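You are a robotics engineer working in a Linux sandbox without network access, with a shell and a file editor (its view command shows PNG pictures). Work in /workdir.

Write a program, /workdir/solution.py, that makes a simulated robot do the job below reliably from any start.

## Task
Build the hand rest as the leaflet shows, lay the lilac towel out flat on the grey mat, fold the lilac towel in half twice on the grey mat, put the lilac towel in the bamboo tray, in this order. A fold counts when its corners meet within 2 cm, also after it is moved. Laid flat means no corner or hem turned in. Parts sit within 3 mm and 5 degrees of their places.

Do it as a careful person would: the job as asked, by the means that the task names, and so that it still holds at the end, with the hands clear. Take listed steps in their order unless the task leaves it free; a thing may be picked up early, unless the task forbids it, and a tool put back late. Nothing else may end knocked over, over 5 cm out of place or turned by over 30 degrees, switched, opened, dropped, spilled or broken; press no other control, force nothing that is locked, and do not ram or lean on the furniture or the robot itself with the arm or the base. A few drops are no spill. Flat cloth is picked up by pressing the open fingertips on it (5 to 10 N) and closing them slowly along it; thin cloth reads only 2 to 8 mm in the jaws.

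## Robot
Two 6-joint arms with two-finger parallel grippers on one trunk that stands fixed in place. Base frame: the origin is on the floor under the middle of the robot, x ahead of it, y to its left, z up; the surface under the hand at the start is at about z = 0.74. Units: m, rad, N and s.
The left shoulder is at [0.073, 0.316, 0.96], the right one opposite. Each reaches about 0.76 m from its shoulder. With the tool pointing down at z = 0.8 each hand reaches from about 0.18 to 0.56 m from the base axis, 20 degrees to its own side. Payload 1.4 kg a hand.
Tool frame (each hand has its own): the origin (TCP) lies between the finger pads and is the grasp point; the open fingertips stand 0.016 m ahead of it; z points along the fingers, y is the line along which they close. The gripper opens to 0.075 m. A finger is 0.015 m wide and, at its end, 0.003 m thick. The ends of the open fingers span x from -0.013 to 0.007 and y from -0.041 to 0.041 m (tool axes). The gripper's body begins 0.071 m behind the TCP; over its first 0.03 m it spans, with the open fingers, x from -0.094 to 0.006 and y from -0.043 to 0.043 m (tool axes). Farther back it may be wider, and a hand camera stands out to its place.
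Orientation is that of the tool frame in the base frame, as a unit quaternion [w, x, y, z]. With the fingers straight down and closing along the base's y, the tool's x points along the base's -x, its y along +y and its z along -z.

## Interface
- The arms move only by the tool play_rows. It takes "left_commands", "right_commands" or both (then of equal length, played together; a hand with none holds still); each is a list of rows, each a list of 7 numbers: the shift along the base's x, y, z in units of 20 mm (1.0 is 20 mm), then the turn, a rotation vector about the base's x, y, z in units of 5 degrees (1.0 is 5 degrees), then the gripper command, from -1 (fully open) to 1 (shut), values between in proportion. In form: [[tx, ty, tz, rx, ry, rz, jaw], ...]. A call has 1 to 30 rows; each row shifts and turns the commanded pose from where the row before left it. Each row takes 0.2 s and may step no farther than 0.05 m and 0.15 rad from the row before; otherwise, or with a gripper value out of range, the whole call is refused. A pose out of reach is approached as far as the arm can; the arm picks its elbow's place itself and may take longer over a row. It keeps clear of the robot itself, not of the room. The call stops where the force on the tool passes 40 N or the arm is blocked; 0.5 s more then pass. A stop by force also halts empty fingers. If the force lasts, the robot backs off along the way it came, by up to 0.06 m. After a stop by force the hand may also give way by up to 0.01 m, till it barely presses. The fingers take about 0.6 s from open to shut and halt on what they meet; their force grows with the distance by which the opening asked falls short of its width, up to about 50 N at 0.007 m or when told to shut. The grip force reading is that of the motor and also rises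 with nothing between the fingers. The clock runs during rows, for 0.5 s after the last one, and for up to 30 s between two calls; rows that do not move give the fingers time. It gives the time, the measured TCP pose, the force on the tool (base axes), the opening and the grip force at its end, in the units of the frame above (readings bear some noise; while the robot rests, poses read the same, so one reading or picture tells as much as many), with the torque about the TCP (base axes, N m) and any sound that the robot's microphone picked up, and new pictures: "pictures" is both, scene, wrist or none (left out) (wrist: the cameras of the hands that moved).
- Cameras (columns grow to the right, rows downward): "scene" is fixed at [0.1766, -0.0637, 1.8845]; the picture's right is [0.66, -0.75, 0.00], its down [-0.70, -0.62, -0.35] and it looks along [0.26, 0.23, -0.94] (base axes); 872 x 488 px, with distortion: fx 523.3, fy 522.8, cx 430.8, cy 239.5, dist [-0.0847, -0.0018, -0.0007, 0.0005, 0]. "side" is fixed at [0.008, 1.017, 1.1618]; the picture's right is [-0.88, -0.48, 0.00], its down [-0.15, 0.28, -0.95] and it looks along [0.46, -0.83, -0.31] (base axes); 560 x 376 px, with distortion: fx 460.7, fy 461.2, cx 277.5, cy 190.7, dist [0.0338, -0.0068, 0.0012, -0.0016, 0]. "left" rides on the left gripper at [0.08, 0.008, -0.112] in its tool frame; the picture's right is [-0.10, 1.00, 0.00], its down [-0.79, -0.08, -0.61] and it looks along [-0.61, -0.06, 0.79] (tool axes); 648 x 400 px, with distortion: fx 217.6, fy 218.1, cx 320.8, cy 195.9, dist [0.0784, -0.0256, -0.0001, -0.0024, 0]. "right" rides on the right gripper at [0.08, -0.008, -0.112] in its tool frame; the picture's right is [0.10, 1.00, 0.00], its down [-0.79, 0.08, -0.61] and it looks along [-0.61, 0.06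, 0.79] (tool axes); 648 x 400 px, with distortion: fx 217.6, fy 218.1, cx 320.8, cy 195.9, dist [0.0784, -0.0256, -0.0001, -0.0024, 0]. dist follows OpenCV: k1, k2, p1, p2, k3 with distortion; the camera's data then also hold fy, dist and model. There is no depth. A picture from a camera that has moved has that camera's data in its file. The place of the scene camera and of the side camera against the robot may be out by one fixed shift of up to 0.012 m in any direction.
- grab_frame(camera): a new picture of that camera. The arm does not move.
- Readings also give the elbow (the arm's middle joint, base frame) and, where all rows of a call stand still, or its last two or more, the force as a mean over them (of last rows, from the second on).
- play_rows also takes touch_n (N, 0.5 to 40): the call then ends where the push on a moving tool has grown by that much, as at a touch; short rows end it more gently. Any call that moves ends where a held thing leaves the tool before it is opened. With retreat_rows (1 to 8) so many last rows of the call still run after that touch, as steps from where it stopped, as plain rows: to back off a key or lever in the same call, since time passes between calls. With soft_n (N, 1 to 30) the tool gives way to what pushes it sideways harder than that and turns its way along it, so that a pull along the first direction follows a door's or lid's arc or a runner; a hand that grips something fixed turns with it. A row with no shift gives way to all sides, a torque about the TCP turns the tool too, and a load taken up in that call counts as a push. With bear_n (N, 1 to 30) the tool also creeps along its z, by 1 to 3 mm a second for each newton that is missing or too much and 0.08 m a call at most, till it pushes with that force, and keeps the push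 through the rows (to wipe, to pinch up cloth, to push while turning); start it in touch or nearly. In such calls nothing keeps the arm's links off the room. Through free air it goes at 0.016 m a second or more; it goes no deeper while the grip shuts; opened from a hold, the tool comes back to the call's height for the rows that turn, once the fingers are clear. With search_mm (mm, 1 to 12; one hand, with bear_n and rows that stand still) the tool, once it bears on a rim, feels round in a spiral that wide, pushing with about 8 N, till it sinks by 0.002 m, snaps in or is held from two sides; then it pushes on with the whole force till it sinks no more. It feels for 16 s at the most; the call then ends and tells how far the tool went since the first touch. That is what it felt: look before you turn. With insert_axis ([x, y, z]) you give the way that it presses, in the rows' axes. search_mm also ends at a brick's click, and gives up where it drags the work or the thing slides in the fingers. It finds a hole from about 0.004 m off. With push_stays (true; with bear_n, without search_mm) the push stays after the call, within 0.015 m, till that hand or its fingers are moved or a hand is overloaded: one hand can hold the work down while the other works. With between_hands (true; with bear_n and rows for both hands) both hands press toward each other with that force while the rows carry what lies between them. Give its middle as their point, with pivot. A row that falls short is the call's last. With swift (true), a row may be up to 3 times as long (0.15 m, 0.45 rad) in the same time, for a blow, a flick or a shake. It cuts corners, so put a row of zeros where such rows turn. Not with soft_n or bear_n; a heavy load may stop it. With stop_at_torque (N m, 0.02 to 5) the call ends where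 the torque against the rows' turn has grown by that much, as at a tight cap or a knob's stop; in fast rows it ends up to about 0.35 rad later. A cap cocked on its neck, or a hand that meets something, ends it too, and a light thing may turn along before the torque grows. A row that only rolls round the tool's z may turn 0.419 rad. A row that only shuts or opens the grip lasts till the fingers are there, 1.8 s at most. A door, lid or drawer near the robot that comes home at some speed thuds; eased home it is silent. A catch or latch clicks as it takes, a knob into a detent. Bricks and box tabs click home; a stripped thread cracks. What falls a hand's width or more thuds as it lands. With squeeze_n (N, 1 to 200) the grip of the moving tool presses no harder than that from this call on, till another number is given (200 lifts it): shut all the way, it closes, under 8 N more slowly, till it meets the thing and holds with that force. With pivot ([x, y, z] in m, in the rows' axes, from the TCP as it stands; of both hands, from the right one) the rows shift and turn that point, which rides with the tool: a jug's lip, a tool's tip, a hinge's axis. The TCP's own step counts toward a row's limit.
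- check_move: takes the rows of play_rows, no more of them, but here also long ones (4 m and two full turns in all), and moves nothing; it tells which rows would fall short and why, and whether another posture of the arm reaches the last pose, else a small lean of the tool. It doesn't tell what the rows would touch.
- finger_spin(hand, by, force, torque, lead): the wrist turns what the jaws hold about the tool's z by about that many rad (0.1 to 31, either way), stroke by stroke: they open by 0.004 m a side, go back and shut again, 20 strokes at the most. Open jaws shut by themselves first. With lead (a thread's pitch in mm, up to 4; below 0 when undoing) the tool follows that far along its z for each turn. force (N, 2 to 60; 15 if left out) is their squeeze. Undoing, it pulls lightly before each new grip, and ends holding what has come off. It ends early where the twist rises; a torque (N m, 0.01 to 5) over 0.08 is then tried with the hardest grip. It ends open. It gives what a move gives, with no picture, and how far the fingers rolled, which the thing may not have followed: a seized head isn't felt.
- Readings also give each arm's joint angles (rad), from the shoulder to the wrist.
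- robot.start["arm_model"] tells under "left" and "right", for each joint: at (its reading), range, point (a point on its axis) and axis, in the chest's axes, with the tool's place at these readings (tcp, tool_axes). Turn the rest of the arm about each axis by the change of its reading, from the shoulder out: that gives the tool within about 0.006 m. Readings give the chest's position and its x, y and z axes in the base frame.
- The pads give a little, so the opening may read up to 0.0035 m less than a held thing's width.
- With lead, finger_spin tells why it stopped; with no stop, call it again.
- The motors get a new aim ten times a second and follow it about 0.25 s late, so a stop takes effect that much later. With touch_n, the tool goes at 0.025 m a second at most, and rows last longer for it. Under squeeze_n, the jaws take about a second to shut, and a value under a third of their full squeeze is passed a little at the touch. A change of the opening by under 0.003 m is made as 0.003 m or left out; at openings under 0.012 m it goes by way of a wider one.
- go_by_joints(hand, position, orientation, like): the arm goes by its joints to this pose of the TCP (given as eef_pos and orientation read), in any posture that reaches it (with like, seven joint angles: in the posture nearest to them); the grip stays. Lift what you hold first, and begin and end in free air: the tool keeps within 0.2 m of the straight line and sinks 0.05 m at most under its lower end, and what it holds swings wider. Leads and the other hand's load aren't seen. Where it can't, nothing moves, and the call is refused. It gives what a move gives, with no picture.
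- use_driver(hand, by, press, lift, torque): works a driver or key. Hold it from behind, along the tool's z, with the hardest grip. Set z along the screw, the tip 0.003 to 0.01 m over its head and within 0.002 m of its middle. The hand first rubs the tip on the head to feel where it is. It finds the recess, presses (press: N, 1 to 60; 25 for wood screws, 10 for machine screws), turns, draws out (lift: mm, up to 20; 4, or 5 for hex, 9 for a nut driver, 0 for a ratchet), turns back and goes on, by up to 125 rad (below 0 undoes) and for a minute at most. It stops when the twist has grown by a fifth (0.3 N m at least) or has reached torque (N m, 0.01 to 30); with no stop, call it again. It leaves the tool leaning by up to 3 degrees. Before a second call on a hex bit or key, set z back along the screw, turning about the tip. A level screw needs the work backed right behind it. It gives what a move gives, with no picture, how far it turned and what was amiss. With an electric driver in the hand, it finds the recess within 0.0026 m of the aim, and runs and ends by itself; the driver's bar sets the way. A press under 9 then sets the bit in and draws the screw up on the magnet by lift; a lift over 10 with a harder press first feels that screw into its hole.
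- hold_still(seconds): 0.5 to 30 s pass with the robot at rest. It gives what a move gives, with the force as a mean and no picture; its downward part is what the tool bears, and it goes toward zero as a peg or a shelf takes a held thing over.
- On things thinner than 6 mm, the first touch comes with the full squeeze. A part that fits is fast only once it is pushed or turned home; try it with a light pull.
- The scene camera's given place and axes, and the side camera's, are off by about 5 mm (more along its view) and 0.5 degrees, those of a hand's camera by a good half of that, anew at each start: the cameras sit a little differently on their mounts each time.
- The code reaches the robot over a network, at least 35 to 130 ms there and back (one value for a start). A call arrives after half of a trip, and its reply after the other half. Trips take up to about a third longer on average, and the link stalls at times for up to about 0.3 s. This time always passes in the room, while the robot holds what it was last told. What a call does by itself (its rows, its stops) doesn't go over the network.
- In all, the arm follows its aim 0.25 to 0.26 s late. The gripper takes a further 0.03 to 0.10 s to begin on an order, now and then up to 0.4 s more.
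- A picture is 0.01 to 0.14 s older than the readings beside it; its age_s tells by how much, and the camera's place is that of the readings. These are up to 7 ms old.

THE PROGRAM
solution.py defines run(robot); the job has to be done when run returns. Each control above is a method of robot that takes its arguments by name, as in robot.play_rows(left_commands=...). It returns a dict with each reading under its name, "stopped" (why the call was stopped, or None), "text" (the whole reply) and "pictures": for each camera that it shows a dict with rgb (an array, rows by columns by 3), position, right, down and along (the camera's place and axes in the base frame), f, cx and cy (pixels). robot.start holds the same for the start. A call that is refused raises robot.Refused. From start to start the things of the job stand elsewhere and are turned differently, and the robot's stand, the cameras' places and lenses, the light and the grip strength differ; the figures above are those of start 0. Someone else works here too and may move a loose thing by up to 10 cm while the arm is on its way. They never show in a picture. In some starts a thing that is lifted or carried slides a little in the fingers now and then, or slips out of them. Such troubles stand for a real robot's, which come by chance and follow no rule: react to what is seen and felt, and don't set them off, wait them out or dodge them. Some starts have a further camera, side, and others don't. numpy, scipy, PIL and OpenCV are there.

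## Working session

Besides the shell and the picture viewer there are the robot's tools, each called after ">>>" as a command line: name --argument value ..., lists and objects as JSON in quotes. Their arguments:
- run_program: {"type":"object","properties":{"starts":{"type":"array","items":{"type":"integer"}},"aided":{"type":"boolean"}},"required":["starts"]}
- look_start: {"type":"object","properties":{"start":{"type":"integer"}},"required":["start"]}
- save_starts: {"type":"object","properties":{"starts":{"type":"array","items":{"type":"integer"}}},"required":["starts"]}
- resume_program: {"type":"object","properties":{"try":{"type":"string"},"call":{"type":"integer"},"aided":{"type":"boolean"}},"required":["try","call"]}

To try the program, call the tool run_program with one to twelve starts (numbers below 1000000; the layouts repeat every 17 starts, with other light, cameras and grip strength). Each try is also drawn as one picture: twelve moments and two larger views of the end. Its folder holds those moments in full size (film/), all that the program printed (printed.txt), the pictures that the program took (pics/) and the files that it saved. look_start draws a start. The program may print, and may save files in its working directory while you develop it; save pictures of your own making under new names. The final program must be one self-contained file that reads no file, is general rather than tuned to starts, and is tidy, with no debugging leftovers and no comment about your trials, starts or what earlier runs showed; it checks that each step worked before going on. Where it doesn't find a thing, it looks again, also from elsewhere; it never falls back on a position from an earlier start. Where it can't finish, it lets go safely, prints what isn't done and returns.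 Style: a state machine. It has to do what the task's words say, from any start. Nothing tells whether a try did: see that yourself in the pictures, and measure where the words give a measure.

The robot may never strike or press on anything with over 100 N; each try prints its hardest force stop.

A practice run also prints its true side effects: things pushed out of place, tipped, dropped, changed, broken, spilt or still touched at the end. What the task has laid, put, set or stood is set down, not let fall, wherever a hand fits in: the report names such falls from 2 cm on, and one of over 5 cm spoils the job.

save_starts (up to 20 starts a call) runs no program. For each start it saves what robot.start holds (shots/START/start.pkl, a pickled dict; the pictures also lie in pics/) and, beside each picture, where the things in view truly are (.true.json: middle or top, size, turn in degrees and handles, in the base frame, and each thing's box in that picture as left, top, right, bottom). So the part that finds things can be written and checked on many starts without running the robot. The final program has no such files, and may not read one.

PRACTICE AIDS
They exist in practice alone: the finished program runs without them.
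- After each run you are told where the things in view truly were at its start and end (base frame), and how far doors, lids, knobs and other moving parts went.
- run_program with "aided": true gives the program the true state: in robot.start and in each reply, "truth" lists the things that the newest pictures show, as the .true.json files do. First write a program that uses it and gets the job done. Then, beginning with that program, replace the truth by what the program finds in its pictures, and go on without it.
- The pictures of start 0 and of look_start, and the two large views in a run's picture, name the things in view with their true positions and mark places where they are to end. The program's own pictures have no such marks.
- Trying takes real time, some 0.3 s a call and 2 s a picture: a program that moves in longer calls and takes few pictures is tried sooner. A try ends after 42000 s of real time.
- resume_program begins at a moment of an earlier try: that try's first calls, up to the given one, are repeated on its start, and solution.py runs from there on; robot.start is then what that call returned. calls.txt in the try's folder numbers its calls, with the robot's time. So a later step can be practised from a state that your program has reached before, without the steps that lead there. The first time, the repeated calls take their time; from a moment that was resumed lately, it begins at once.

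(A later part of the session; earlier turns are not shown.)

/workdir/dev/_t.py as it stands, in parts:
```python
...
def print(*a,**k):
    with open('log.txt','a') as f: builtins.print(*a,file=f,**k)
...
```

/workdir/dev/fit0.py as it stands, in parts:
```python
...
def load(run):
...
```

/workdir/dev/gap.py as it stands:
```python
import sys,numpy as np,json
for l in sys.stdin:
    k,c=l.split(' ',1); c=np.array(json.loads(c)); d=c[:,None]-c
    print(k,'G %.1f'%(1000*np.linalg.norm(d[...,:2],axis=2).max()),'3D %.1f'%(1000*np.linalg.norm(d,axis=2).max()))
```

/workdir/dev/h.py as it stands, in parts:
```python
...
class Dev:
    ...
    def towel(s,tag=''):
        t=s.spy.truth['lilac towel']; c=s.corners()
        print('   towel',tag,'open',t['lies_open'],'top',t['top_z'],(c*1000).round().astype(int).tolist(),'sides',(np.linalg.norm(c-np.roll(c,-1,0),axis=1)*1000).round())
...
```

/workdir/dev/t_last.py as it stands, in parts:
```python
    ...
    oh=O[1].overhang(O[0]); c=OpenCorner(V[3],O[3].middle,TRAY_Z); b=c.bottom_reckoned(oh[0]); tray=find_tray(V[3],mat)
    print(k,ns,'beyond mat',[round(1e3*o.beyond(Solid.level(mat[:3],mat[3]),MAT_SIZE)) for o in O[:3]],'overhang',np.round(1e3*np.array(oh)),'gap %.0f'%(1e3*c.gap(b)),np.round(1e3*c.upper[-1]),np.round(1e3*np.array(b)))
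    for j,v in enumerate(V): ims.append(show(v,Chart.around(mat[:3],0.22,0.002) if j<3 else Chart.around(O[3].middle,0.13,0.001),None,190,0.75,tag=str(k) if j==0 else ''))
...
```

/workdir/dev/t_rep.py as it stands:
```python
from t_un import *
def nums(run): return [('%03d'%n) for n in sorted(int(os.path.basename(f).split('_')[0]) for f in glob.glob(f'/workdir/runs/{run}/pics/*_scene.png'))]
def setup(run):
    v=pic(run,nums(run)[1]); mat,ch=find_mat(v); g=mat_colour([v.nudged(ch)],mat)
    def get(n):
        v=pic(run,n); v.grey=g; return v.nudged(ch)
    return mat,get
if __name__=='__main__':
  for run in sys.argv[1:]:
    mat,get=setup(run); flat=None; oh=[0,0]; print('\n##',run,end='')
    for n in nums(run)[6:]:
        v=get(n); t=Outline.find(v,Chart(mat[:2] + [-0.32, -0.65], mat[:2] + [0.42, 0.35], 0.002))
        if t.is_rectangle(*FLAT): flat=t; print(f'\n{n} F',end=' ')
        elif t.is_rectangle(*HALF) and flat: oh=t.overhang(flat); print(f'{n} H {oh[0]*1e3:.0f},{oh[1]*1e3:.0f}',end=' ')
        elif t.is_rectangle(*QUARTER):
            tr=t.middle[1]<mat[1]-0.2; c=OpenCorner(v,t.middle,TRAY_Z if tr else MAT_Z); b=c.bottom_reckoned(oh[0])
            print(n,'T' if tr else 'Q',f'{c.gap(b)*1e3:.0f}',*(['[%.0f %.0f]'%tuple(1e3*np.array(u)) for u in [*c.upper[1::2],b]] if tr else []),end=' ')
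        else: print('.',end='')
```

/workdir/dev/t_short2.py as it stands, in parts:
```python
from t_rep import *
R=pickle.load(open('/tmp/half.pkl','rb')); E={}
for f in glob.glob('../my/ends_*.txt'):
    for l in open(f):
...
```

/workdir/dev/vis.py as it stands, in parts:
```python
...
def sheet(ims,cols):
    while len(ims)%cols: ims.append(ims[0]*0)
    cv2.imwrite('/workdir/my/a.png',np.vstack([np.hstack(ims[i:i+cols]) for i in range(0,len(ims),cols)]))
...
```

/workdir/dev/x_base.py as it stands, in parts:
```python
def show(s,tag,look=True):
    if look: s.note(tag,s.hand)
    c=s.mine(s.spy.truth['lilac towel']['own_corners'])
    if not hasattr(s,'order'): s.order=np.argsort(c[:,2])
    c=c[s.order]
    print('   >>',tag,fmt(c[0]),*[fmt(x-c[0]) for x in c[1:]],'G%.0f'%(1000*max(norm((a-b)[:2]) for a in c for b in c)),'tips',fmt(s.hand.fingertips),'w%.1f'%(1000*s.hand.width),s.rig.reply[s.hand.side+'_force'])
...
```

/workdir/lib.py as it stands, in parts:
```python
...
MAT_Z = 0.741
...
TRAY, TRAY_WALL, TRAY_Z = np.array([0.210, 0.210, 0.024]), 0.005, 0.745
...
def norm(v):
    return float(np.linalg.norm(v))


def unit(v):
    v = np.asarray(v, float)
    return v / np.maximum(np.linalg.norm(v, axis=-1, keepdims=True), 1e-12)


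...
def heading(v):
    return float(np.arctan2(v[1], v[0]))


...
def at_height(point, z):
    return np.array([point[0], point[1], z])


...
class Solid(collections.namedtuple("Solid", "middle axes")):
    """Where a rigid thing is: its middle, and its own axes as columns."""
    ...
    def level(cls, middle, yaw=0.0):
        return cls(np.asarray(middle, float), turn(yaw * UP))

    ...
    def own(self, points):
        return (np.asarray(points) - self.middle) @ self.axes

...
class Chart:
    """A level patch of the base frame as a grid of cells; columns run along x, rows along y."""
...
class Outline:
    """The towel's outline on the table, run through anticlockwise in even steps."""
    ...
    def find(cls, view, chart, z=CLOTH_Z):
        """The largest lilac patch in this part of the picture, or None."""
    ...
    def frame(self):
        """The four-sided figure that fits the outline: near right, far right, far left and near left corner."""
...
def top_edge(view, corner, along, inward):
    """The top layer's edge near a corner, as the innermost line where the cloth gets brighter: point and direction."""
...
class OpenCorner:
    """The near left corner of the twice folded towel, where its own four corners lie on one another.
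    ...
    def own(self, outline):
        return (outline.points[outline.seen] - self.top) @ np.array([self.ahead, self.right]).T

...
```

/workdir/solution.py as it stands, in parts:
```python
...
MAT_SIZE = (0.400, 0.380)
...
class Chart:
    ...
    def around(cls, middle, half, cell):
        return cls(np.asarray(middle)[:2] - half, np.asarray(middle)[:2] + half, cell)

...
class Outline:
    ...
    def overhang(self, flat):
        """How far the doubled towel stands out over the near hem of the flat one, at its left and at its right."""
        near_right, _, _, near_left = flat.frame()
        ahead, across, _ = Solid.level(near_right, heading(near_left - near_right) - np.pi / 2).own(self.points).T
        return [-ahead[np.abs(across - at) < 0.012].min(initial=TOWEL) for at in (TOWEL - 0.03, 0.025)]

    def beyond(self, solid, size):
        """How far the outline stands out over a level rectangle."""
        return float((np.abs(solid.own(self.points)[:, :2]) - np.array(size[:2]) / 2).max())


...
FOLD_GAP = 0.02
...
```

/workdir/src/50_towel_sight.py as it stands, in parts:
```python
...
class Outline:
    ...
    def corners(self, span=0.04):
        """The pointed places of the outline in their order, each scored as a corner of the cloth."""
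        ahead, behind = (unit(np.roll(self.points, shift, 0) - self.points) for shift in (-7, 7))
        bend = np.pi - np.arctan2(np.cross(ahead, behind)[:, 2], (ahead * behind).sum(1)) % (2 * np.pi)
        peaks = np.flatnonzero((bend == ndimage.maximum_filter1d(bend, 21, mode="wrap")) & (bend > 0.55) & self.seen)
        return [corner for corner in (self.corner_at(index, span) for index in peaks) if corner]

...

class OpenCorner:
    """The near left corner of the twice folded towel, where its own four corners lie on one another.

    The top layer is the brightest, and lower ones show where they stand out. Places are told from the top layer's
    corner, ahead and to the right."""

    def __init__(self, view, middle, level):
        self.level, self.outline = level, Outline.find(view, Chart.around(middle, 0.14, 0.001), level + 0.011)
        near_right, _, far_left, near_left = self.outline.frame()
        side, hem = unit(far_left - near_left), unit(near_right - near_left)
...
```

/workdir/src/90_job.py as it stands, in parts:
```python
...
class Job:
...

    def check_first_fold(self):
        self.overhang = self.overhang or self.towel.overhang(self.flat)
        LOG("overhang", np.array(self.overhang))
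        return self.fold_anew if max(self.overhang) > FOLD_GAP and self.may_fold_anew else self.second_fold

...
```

View /workdir/my/a.png

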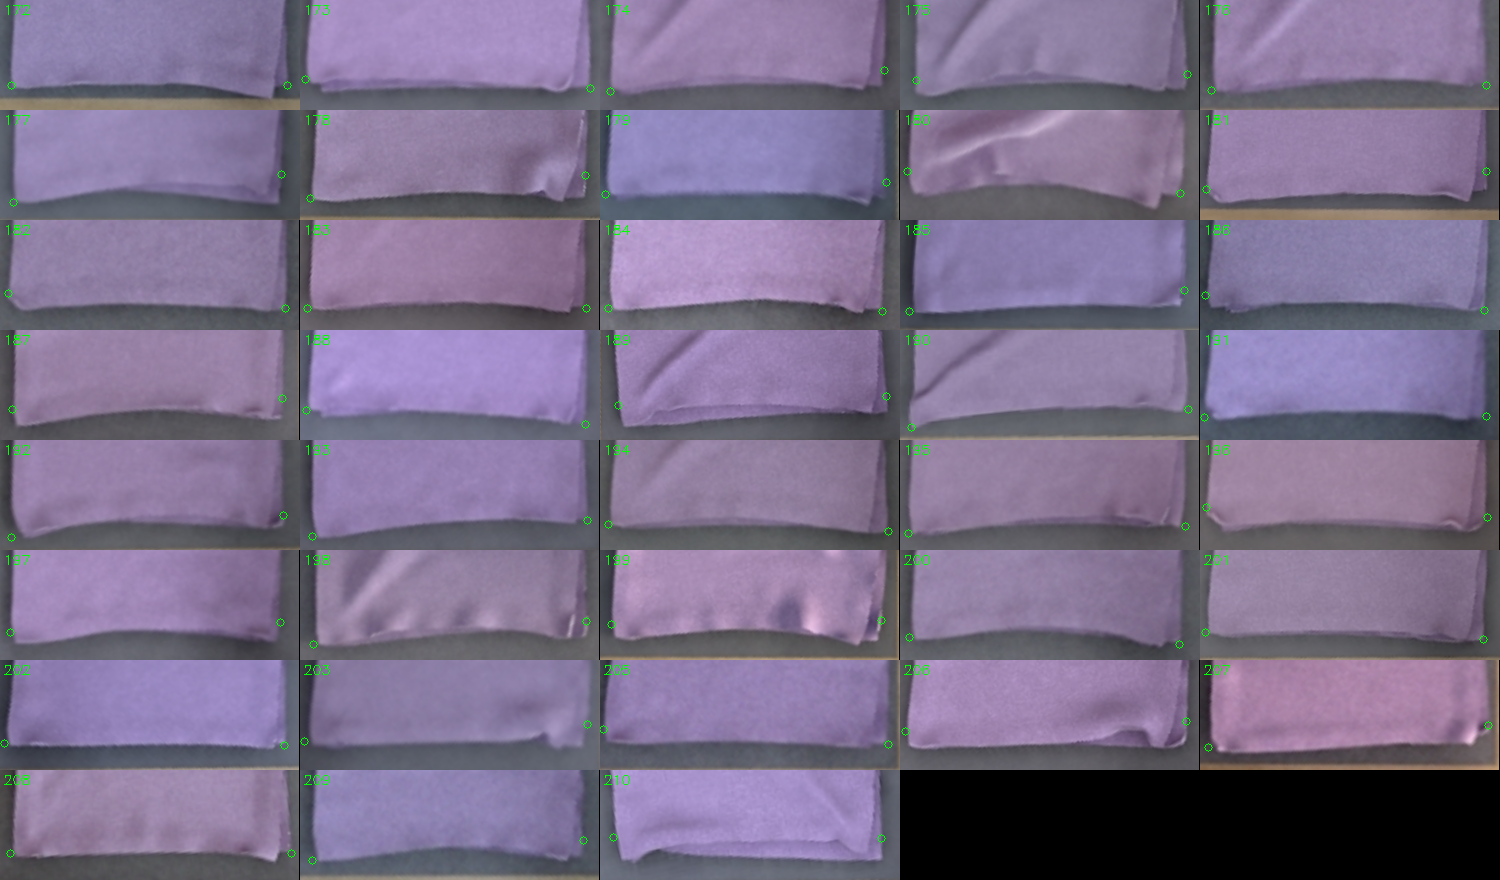

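```bash
cd /workdir/dev && cat > t_short3.py <<'EOF'
from t_rep import *
import multiprocessing as mp
R=pickle.load(open('/tmp/half.pkl','rb')); E={}
for f in glob.glob('../my/ends_*.txt'):
    for l in open(f):
        k,c=l.split(' ',1); E[k]=np.array(json.loads(c))
def one(i):
    run,mat,V,O=R[i]
    k=run.split('start')[1]; c=E[k]; c=c[np.argsort(-c[:,2])]; d=c[:,None]-c
    half=O[1]; nr,fr,fl,nl=half.frame(); v=V[1]; out=[]
    inward=unit(fr-nr); al=unit(nl-nr)
    for s in (0.0,0.035,0.07):
        p0=at_height(nr+s*al,MAT_Z+0.008); p,dd=top_edge(v,p0,al,inward); out.append((p+0.03*dd-p0-0.03*al)@inward)
    f=O[0].frame(); ahead,across,_=Solid.level(f[0],heading(f[3]-f[0])-np.pi/2).own(half.points).T
    depth=ahead[np.abs(across-0.04)<0.012].max()
    _,get=setup(run); w=get(nums(run)[-1]); o=Outline.find(w,Chart(mat[:2] + [-0.32, -0.65], mat[:2] + [0.42, 0.35], 0.002)); oc=OpenCorner(w,o.middle,TRAY_Z)
    inner=np.array([max(0,1.3*(depth-0.142)),oc.upper[-1,1]/2])
    return (k,'G %2.0f'%(1e3*np.linalg.norm(d[...,:2],axis=2).max()),'true inner %3.0f %3.0f far %2.0f'%(1e3*(c[1,0]-c[0,0]),-1e3*(c[1,1]-c[0,1]),1e3*np.linalg.norm(d[1,:,:2],axis=1).max()),'| edge %3.0f %3.0f %3.0f'%tuple(1e3*np.array(out)),'| depth %.1f'%(1e3*depth),'| est %.1f'%(1e3*np.linalg.norm(oc.upper-inner,axis=1).max()),np.round(1e3*oc.upper[1::2]).tolist())
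if __name__=='__main__':
    for r in mp.Pool(2).map(one,range(len(R))): print(*r)
EOF
OMP_NUM_THREADS=1 timeout 100 python3 t_short3.py; grep -n "overhang" ../src/*.py
```

```text
172 G 17 true inner  -8 -15 far 17 | edge  -1  -2   1 | depth 136.2 | est 9.9 [[-10.0, -7.0], [-5.0, -14.0]]
173 G 17 true inner  16  -6 far 17 | edge  -4  -3  -1 | depth 148.1 | est 11.8 [[2.0, -17.0], [3.0, -18.0]]
174 G 15 true inner  -5 -12 far 13 | edge   7   0   1 | depth 142.3 | est 10.1 [[-9.0, -12.0], [-3.0, -15.0]]
175 G 13 true inner   1  -8 far  8 | edge   0  -3   0 | depth 141.0 | est 6.7 [[-1.0, -10.0], [-2.0, -12.0]]
176 G 16 true inner   4 -16 far 16 | edge  -5  -1   3 | depth 140.2 | est 7.8 [[-1.0, -12.0], [2.0, -15.0]]
177 G 27 true inner  14 -23 far 27 | edge  17  12  13 | depth 147.1 | est 12.5 [[-4.0, -14.0], [14.0, -21.0]]
178 G 18 true inner   0 -10 far 18 | edge  12  -2   1 | depth 142.5 | est 7.9 [[6.0, -10.0], [7.0, -10.0]]
179 G 15 true inner  -1  -1 far 11 | edge   6  -0   2 | depth 143.6 | est 2.8 [[1.0, -1.0], [4.0, -3.0]]
180 G 26 true inner   4  -4 far 26 | edge   5   0   5 | depth 132.4 | est 16.5 [[-7.0, 9.0], [15.0, -11.0]]
181 G 17 true inner   2 -17 far 17 | edge  14   4   0 | depth 135.2 | est 10.0 [[-8.0, -8.0], [3.0, -19.0]]
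182 G 13 true inner   1  -6 far 13 | edge  -4  -2  -1 | depth 145.6 | est 7.0 [[-2.0, -5.0], [2.0, -9.0]]
183 G 12 true inner  -2 -12 far 12 | edge  -3  -0   3 | depth 143.0 | est 6.0 [[-4.0, -5.0], [1.0, -12.0]]
184 G 18 true inner   1  -6 far 18 | edge  -6   5   3 | depth 144.0 | est 3.4 [[1.0, -4.0], [1.0, -4.0]]
185 G 25 true inner  -2 -16 far 25 | edge   5  -2   0 | depth 133.2 | est 8.2 [[1.0, -4.0], [4.0, -14.0]]
186 G 17 true inner   1  -9 far 15 | edge  -6  -3   0 | depth 145.0 | est 5.6 [[2.0, -8.0], [3.0, -8.0]]
187 G 15 true inner   0 -11 far 11 | edge   6  -3   2 | depth 141.6 | est 8.3 [[-1.0, -15.0], [-3.0, -15.0]]
188 G 19 true inner   6 -14 far 15 | edge  -5  -2   1 | depth 140.3 | est 8.8 [[5.0, -14.0], [5.0, -15.0]]
189 G 16 true inner   4 -12 far 13 | edge   4  -1   0 | depth 148.0 | est 10.0 [[-1.0, -7.0], [6.0, -13.0]]
190 G 18 true inner   8 -16 far 18 | edge  -3   7   1 | depth 140.4 | est 9.0 [[-0.0, -11.0], [4.0, -16.0]]
191 G 15 true inner   0  -4 far  9 | edge  -4  -2   0 | depth 141.1 | est 8.9 [[1.0, -7.0], [5.0, -14.0]]
192 G 15 true inner   5 -14 far 15 | edge   0  -3   0 | depth 149.3 | est 11.1 [[1.0, -8.0], [5.0, -11.0]]
193 G 14 true inner   1  -3 far  9 | edge  -5  -1   2 | depth 146.5 | est 8.5 [[-1.0, -5.0], [7.0, -12.0]]
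194 G 15 true inner   4 -12 far 13 | edge  -5  -2   0 | depth 143.7 | est 6.9 [[-0.0, -4.0], [5.0, -13.0]]
195 G 11 true inner   3  -5 far  6 | edge  -4  -1   0 | depth 147.5 | est 9.9 [[3.0, -11.0], [4.0, -14.0]]
196 G 17 true inner  -2  -8 far 13 | edge   2   5  -2 | depth 145.4 | est 9.2 [[-3.0, 0.0], [3.0, -11.0]]
197 G  9 true inner   0  -9 far  9 | edge   6  -1   2 | depth 146.1 | est 6.3 [[2.0, -5.0], [3.0, -7.0]]
198 G 11 true inner   1 -11 far 11 | edge   0  -2   2 | depth 142.9 | est 7.4 [[-4.0, -1.0], [4.0, -13.0]]
199 G 11 true inner  -7  -0 far  7 | edge   9   0   2 | depth 139.7 | est 10.6 [[-9.0, 4.0], [-2.0, -3.0]]
200 G 12 true inner   0  -1 far 12 | edge  -4  -0   4 | depth 144.2 | est 10.6 [[-7.0, -5.0], [-7.0, -6.0]]
201 G 12 true inner   0 -12 far 12 | edge  -2  12   1 | depth 147.6 | est 9.9 [[-2.0, -3.0], [4.0, -13.0]]
202 G 17 true inner   5 -16 far 17 | edge  -2  -1   0 | depth 142.6 | est 8.1 [[-1.0, -16.0], [0.0, -15.0]]
203 G 16 true inner  -6 -10 far 12 | edge  11   5   1 | depth 136.7 | est 7.8 [[-2.0, -9.0], [1.0, -16.0]]
205 G 17 true inner  -4  -3 far 11 | edge   0   1   2 | depth 137.0 | est 6.9 [[-4.0, -11.0], [-3.0, -12.0]]
206 G 13 true inner   2 -13 far 13 | edge  20  16   6 | depth 146.9 | est 8.9 [[1.0, -12.0], [1.0, -12.0]]
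207 G 17 true inner  -6   8 far 10 | edge  24  -1   0 | depth 142.0 | est 14.0 [[-13.0, 0.0], [-4.0, -10.0]]
208 G 17 true inner -12  -1 far 12 | edge  -2   5   2 | depth 132.3 | est 12.3 [[-11.0, -8.0], [-12.0, -7.0]]
209 G 13 true inner   4 -12 far 13 | edge   5  -0   3 | depth 142.1 | est 7.4 [[1.0, -7.0], [4.0, -12.0]]
210 G 23 true inner  17 -11 far 23 | edge  22  20  19 | depth 152.7 | est 21.6 [[-5.0, -12.0], [-7.0, -10.0]]
../src/50_towel_sight.py:137:    def overhang(self, flat):
../src/50_towel_sight.py:198:    def bottom_reckoned(self, overhang):
../src/50_towel_sight.py:202:        return [self.upper[1, 0] + max(0.003, overhang - 0.005), 1.6 * (width - 0.1395)]
../src/90_job.py:21:        self.view = self.towel = self.flat = self.overhang = None
../src/90_job.py:202:        self.folds, self.flat, self.overhang = 1, self.towel, None
../src/90_job.py:215:        self.overhang = self.overhang or self.towel.overhang(self.flat)
../src/90_job.py:216:        LOG("overhang", np.array(self.overhang))
../src/90_job.py:217:        return self.fold_anew if max(self.overhang) > FOLD_GAP and self.may_fold_anew else self.second_fold
../src/90_job.py:227:        gap = corner.gap(corner.bottom_reckoned(self.overhang[0]))
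../src/90_job.py:242:            gap = corner.gap(corner.bottom_reckoned(self.overhang[0]))
```

```bash
cd /workdir && python3 - <<'EOF'
p='src/50_towel_sight.py'; s=open(p).read()
s=s.replace('''class OpenCorner:
''','''def shortfall(view, towel):
    """How far the top layer of the doubled towel ends short of the near hem, along the worse half of that hem.

    A crease looks like an edge too, so a strip of the lower layer counts only as wide as it is all along."""
    near_right, far_right, far_left, near_left = (at_height(point, MAT_Z + 0.008) for point in towel.frame())

    def strip(corner, along, inward):
        edges = [top_edge(view, corner + run * along, along, inward) for run in (0.0, 0.035, 0.07)]
        across = unit(inward - (inward @ along) * along)
        return min((point + 0.03 * direction - corner) @ across for point, direction in edges)

    return max(strip(corner, unit(other - corner), unit(far - corner))
               for corner, other, far in ((near_right, near_left, far_right), (near_left, near_right, far_left)))


class OpenCorner:
''')
open(p,'w').write(s)
p='src/90_job.py'; s=open(p).read()
s=s.replace('''        return self.fold_anew if max(self.overhang) > FOLD_GAP and self.may_fold_anew else self.second_fold
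''','''        is_off = max(self.overhang) > FOLD_GAP or shortfall(self.view, self.towel) > FOLD_GAP / 2
        return self.fold_anew if is_off and self.may_fold_anew else self.second_fold
''')
s=s.replace('''    def check_first_fold(self):
''','''    def check_first_fold(self):
        """Is stricter with a top layer that ends short, for the second fold will hide its corners."""
''')
open(p,'w').write(s)
EOF
./build.sh && python3 dev/lint.py; diff my/clean_110.py solution.py; cd dev; python3 - <<'EOF'
from t_rep import *
for run,mat,V,O in pickle.load(open('/tmp/half.pkl','rb')): print(run[-3:],'%.1f'%(1e3*shortfall(V[1],O[1])),end=' | ')
EOF
cp ../solution.py ../my/clean_112.py
```

```text
2512 solution.py
undefined set()
1237a1238,1252
> def shortfall(view, towel):
>     """How far the top layer of the doubled towel ends short of the near hem, along the worse half of that hem.
> 
>     A crease looks like an edge too, so a strip of the lower layer counts only as wide as it is all along."""
>     near_right, far_right, far_left, near_left = (at_height(point, MAT_Z + 0.008) for point in towel.frame())
> 
>     def strip(corner, along, inward):
>         edges = [top_edge(view, corner + run * along, along, inward) for run in (0.0, 0.035, 0.07)]
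>         across = unit(inward - (inward @ along) * along)
>         return min((point + 0.03 * direction - corner) @ across for point, direction in edges)
> 
>     return max(strip(corner, unit(other - corner), unit(far - corner))
>                for corner, other, far in ((near_right, near_left, far_right), (near_left, near_right, far_left)))
> 
> 
2455a2471
>         """Is stricter with a top layer that ends short, for the second fold will hide its corners."""
2457c2473,2474
<         return self.fold_anew if max(self.overhang) > FOLD_GAP and self.may_fold_anew else self.second_fold
---
>         is_off = max(self.overhang) > FOLD_GAP or shortfall(self.view, self.towel) > FOLD_GAP / 2
>         return self.fold_anew if is_off and self.may_fold_anew else self.second_fold
172 -2.2 | 173 0.0 | 174 0.4 | 175 -3.1 | 176 -1.6 | 177 12.0 | 178 -2.0 | 179 -0.3 | 180 2.8 | 181 0.0 | 182 -1.9 | 183 -2.8 | 184 -5.9 | 185 -1.8 | 186 -0.9 | 187 -3.1 | 188 -2.6 | 189 13.8 | 190 -3.2 | 191 -4.0 | 192 -3.0 | 193 -2.9 | 194 -4.0 | 195 -4.0 | 196 -1.9 | 197 -1.0 | 198 -1.5 | 199 0.2 | 200 -4.0 | 201 -1.7 | 202 -1.7 | 203 1.5 | 205 0.3 | 206 6.4 | 207 0.3 | 208 0.2 | 209 -0.3 | 210 19.1 | 
```

>>> run_program --starts '[211]' --aided false

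```text
start 211: the program ran to its end; ended at 436 s after 259 calls; force stops 0; side effects: none; picture: runs/112_start211/film.png
truly, at the start (base frame, m): hand rest foot middle [0.443, 0.247, 0.749], turned -165.0 degrees; wrist cushion middle [0.509, 0.427, 0.76], turned 13.0 degrees; gold post middle [0.282, 0.334, 0.772], turned 173.0 degrees; gold post middle [0.312, 0.422, 0.772], turned 31.0 degrees; gold post middle [0.301, 0.253, 0.772], turned -93.0 degrees; lilac towel middle [0.416, -0.357, 0.761], its own corners [[0.507, -0.294, 0.743], [0.453, -0.402, 0.743], [0.451, -0.466, 0.748], [0.314, -0.263, 0.75]], 32% lying open; grey mat top [0.462, 0.0, 0.741], turned -90.0 degrees; tray top [0.627, -0.33, 0.745], turned -90.0 degrees; bamboo tray middle [0.627, -0.33, 0.752], turned -90.0 degrees
truly, at the end (base frame, m): hand rest foot middle [0.46, 0.314, 0.749], turned 180.0 degrees; wrist cushion middle [0.459, 0.314, 0.821], turned 0.0 degrees; gold post middle [0.46, 0.315, 0.779], turned 167.0 degrees; gold post middle [0.389, 0.315, 0.779], turned 8.0 degrees; gold post middle [0.53, 0.314, 0.779], turned -80.0 degrees; lilac towel middle [0.634, -0.336, 0.757], its own corners [[0.562, -0.267, 0.761], [0.556, -0.282, 0.767], [0.556, -0.277, 0.75], [0.555, -0.269, 0.756]], 26% lying open; grey mat top [0.462, 0.0, 0.741], turned -90.0 degrees; tray top [0.627, -0.33, 0.745], turned -90.0 degrees
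spread towel: the towel slipped out of the fingers
```

>>> run_program --starts '[212]' --aided false

```text
start 212: the program ran to its end; ended at 2662 s after 1274 calls; force stops 0; side effects: none; picture: runs/113_start212/film.png
truly, at the start (base frame, m): hand rest foot middle [0.546, 0.151, 0.75], turned -97.0 degrees; wrist cushion middle [0.565, 0.325, 0.76], turned 173.0 degrees; gold post middle [0.353, 0.402, 0.772], turned -68.0 degrees; gold post middle [0.61, 0.404, 0.772], turned 33.0 degrees; gold post middle [0.43, 0.191, 0.772], turned 13.0 degrees; lilac towel middle [0.386, -0.367, 0.76], its own corners [[0.453, -0.279, 0.743], [0.421, -0.407, 0.743], [0.447, -0.472, 0.743], [0.269, -0.305, 0.749]], 33% lying open; grey mat top [0.462, -0.05, 0.741], turned -90.0 degrees; tray top [0.627, -0.38, 0.745], turned -90.0 degrees
truly, at the end (base frame, m): hand rest foot middle [0.434, 0.511, 0.749], turned -7.0 degrees; wrist cushion middle [0.434, 0.51, 0.821], turned 173.0 degrees; gold post middle [0.503, 0.503, 0.779], turned -61.0 degrees; gold post middle [0.364, 0.52, 0.779], turned 58.0 degrees; gold post middle [0.433, 0.511, 0.779], turned 58.0 degrees; lilac towel middle [0.633, -0.392, 0.757], its own corners [[0.561, -0.324, 0.759], [0.555, -0.324, 0.753], [0.555, -0.335, 0.748], [0.557, -0.335, 0.764]], 26% lying open; grey mat top [0.462, -0.05, 0.741], turned -90.0 degrees; tray top [0.627, -0.38, 0.745], turned -90.0 degrees
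unfold towel: the towel could not be pinched
pull towel: the towel slipped out of the fingers
```

>>> run_program --starts '[213]' --aided false

```text
start 213: the program ran to its end; ended at 1087 s after 588 calls; force stops 0; side effects: none; picture: runs/114_start213/film.png
truly, at the start (base frame, m): hand rest foot middle [0.358, 0.209, 0.75], turned -142.0 degrees; wrist cushion middle [0.518, 0.466, 0.76], turned -54.0 degrees; gold post middle [0.486, 0.254, 0.772], turned 67.0 degrees; gold post middle [0.331, 0.426, 0.772], turned -113.0 degrees; gold post middle [0.549, 0.217, 0.772], turned 18.0 degrees; lilac towel middle [0.331, -0.374, 0.76], its own corners [[0.396, -0.282, 0.743], [0.375, -0.415, 0.742], [0.401, -0.467, 0.744], [0.184, -0.339, 0.748]], 37% lying open; grey mat top [0.412, 0.0, 0.741], turned -90.0 degrees; tray top [0.577, -0.33, 0.745], turned -90.0 degrees; bamboo tray middle [0.577, -0.33, 0.752], turned -90.0 degrees
truly, at the end (base frame, m): hand rest foot middle [0.377, 0.376, 0.749], turned -166.0 degrees; wrist cushion middle [0.377, 0.376, 0.821], turned 14.0 degrees; gold post middle [0.308, 0.359, 0.779], turned -10.0 degrees; gold post middle [0.445, 0.392, 0.779], turned -134.0 degrees; gold post middle [0.376, 0.376, 0.779], turned -49.0 degrees; lilac towel middle [0.573, -0.336, 0.757], its own corners [[0.495, -0.27, 0.762], [0.498, -0.267, 0.756], [0.498, -0.283, 0.748], [0.498, -0.272, 0.768]], 27% lying open; grey mat top [0.412, 0.0, 0.741], turned -90.0 degrees; tray top [0.577, -0.33, 0.745], turned -90.0 degrees
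fit post: the post has turned in the fingers
first fold: a hand did not get over the towel
spread towel: the towel slipped out of the fingers
first fold: the towel slipped out of the fingers
```

```bash
cd /workdir/dev && cat > t_st.py <<'EOF'
from t_rep import *
ims=[]
for run in sys.argv[1:]:
    mat,get=setup(run); ns=nums(run)[-4:]; V=[get(n) for n in ns]
    O=[Outline.find(v,Chart(mat[:2] + [-0.32, -0.65], mat[:2] + [0.42, 0.35], 0.002)) for v in V]
    print(run,'beyond mat',[round(1e3*o.beyond(Solid.level(mat[:3],mat[3]),MAT_SIZE)) for o in O[:3]],'overhang',np.round(1e3*np.array(O[1].overhang(O[0]))))
    for j,v in enumerate(V): ims.append(show(v,Chart.around(mat[:3],0.22,0.002) if j<3 else Chart.around(O[3].middle,0.13,0.001),None,250,0.75,tag=run[-3:] if j==0 else ''))
sheet(ims,4)
EOF
python3 t_st.py 109_start205 112_start211 113_start212 114_start213; python3 gap.py <<'EOF'
211 [[0.562, -0.267, 0.761], [0.556, -0.282, 0.767], [0.556, -0.277, 0.75], [0.555, -0.269, 0.756]]
212 [[0.561, -0.324, 0.759], [0.555, -0.324, 0.753], [0.555, -0.335, 0.748], [0.557, -0.335, 0.764]]
213 [[0.495, -0.27, 0.762], [0.498, -0.267, 0.756], [0.498, -0.283, 0.748], [0.498, -0.272, 0.768]]
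EOF
grep ^205 ../my/ends_109.txt | python3 gap.py; cat ../runs/109_start205/printed.txt; cmp ../solution.py ../my/clean_112.py && echo same
```

```text
109_start205 beyond mat [-4, -8, -28] overhang [15.  9.]
112_start211 beyond mat [-28, -26, -26] overhang [13.  9.]
113_start212 beyond mat [-16, -15, -15] overhang [11.  1.]
114_start213 beyond mat [-26, -26, -32] overhang [13. 14.]
211 G 16.2 3D 17.7
212 G 12.5 3D 16.7
213 G 16.0 3D 22.8
205 G 17.1 3D 28.1
unfold towel: the towel could not be pinched
spread towel: the towel slipped out of the fingers
spread towel: a corner of the towel is not where it was
same
```

View /workdir/my/a.png

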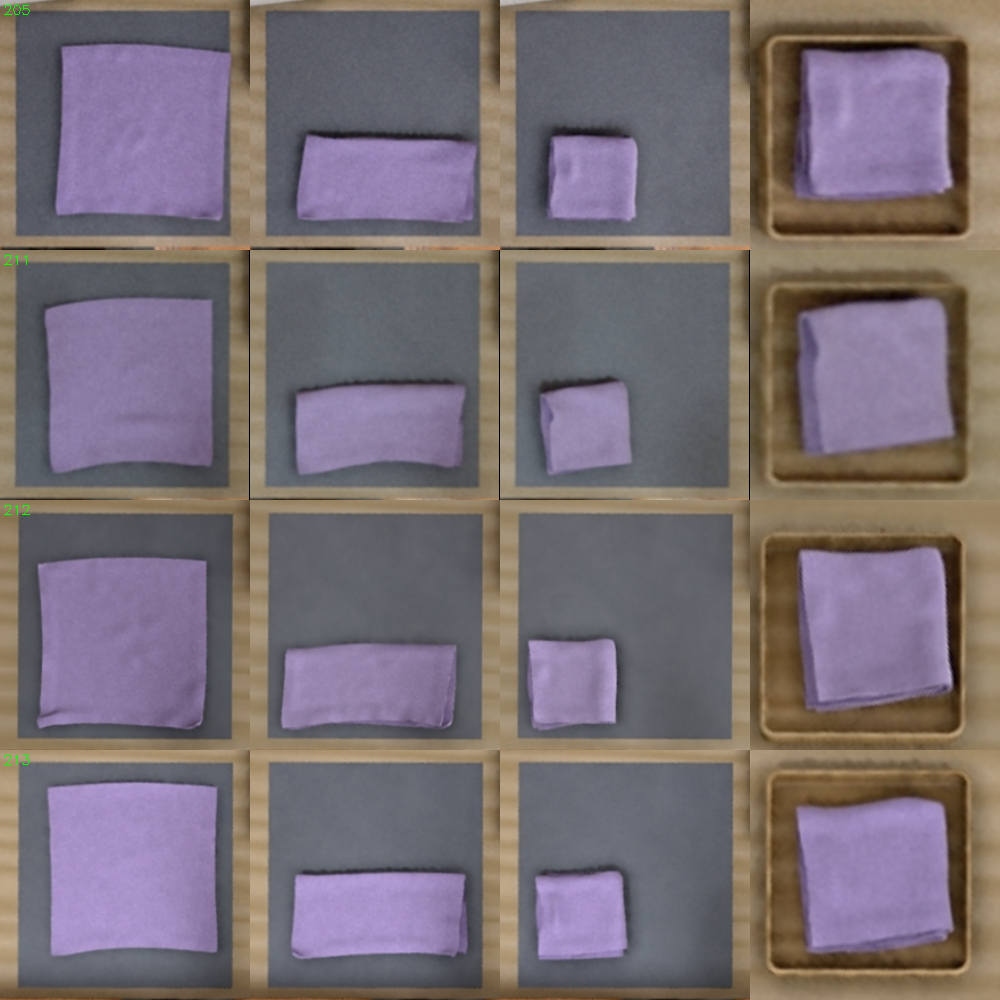

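```bash
cd /workdir && cmp solution.py my/clean_112.py && echo same
```

```text
same
```

>>> run_program --starts '[214]' --aided false

```text
start 214: the program ran to its end; ended at 1601 s after 810 calls; force stops 0; side effects: none; picture: runs/115_start214/film.png
truly, at the start (base frame, m): hand rest foot middle [0.406, 0.179, 0.75], turned -71.0 degrees; wrist cushion middle [0.452, 0.402, 0.76], turned 105.0 degrees; gold post middle [0.28, 0.196, 0.772], turned -83.0 degrees; gold post middle [0.315, 0.314, 0.772], turned 177.0 degrees; gold post middle [0.269, 0.285, 0.772], turned -50.0 degrees; lilac towel middle [0.335, -0.423, 0.76], its own corners [[0.387, -0.315, 0.743], [0.398, -0.442, 0.743], [0.424, -0.491, 0.746], [0.201, -0.398, 0.749]], 32% lying open; grey mat top [0.412, -0.05, 0.741], turned -90.0 degrees; tray top [0.577, -0.38, 0.745], turned -90.0 degrees
truly, at the end (base frame, m): hand rest foot middle [0.302, 0.468, 0.749], turned 64.0 degrees; wrist cushion middle [0.302, 0.468, 0.821], turned 64.0 degrees; gold post middle [0.271, 0.404, 0.779], turned -33.0 degrees; gold post middle [0.332, 0.531, 0.779], turned -144.0 degrees; gold post middle [0.301, 0.467, 0.779], turned -11.0 degrees; lilac towel middle [0.575, -0.393, 0.757], its own corners [[0.495, -0.327, 0.76], [0.498, -0.326, 0.753], [0.499, -0.336, 0.748], [0.497, -0.336, 0.765]], 26% lying open; grey mat top [0.412, -0.05, 0.741], turned -90.0 degrees; tray top [0.577, -0.38, 0.745], turned -90.0 degrees
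spread towel: a hand did not get over the towel
pull towel: the towel slipped out of the fingers
```

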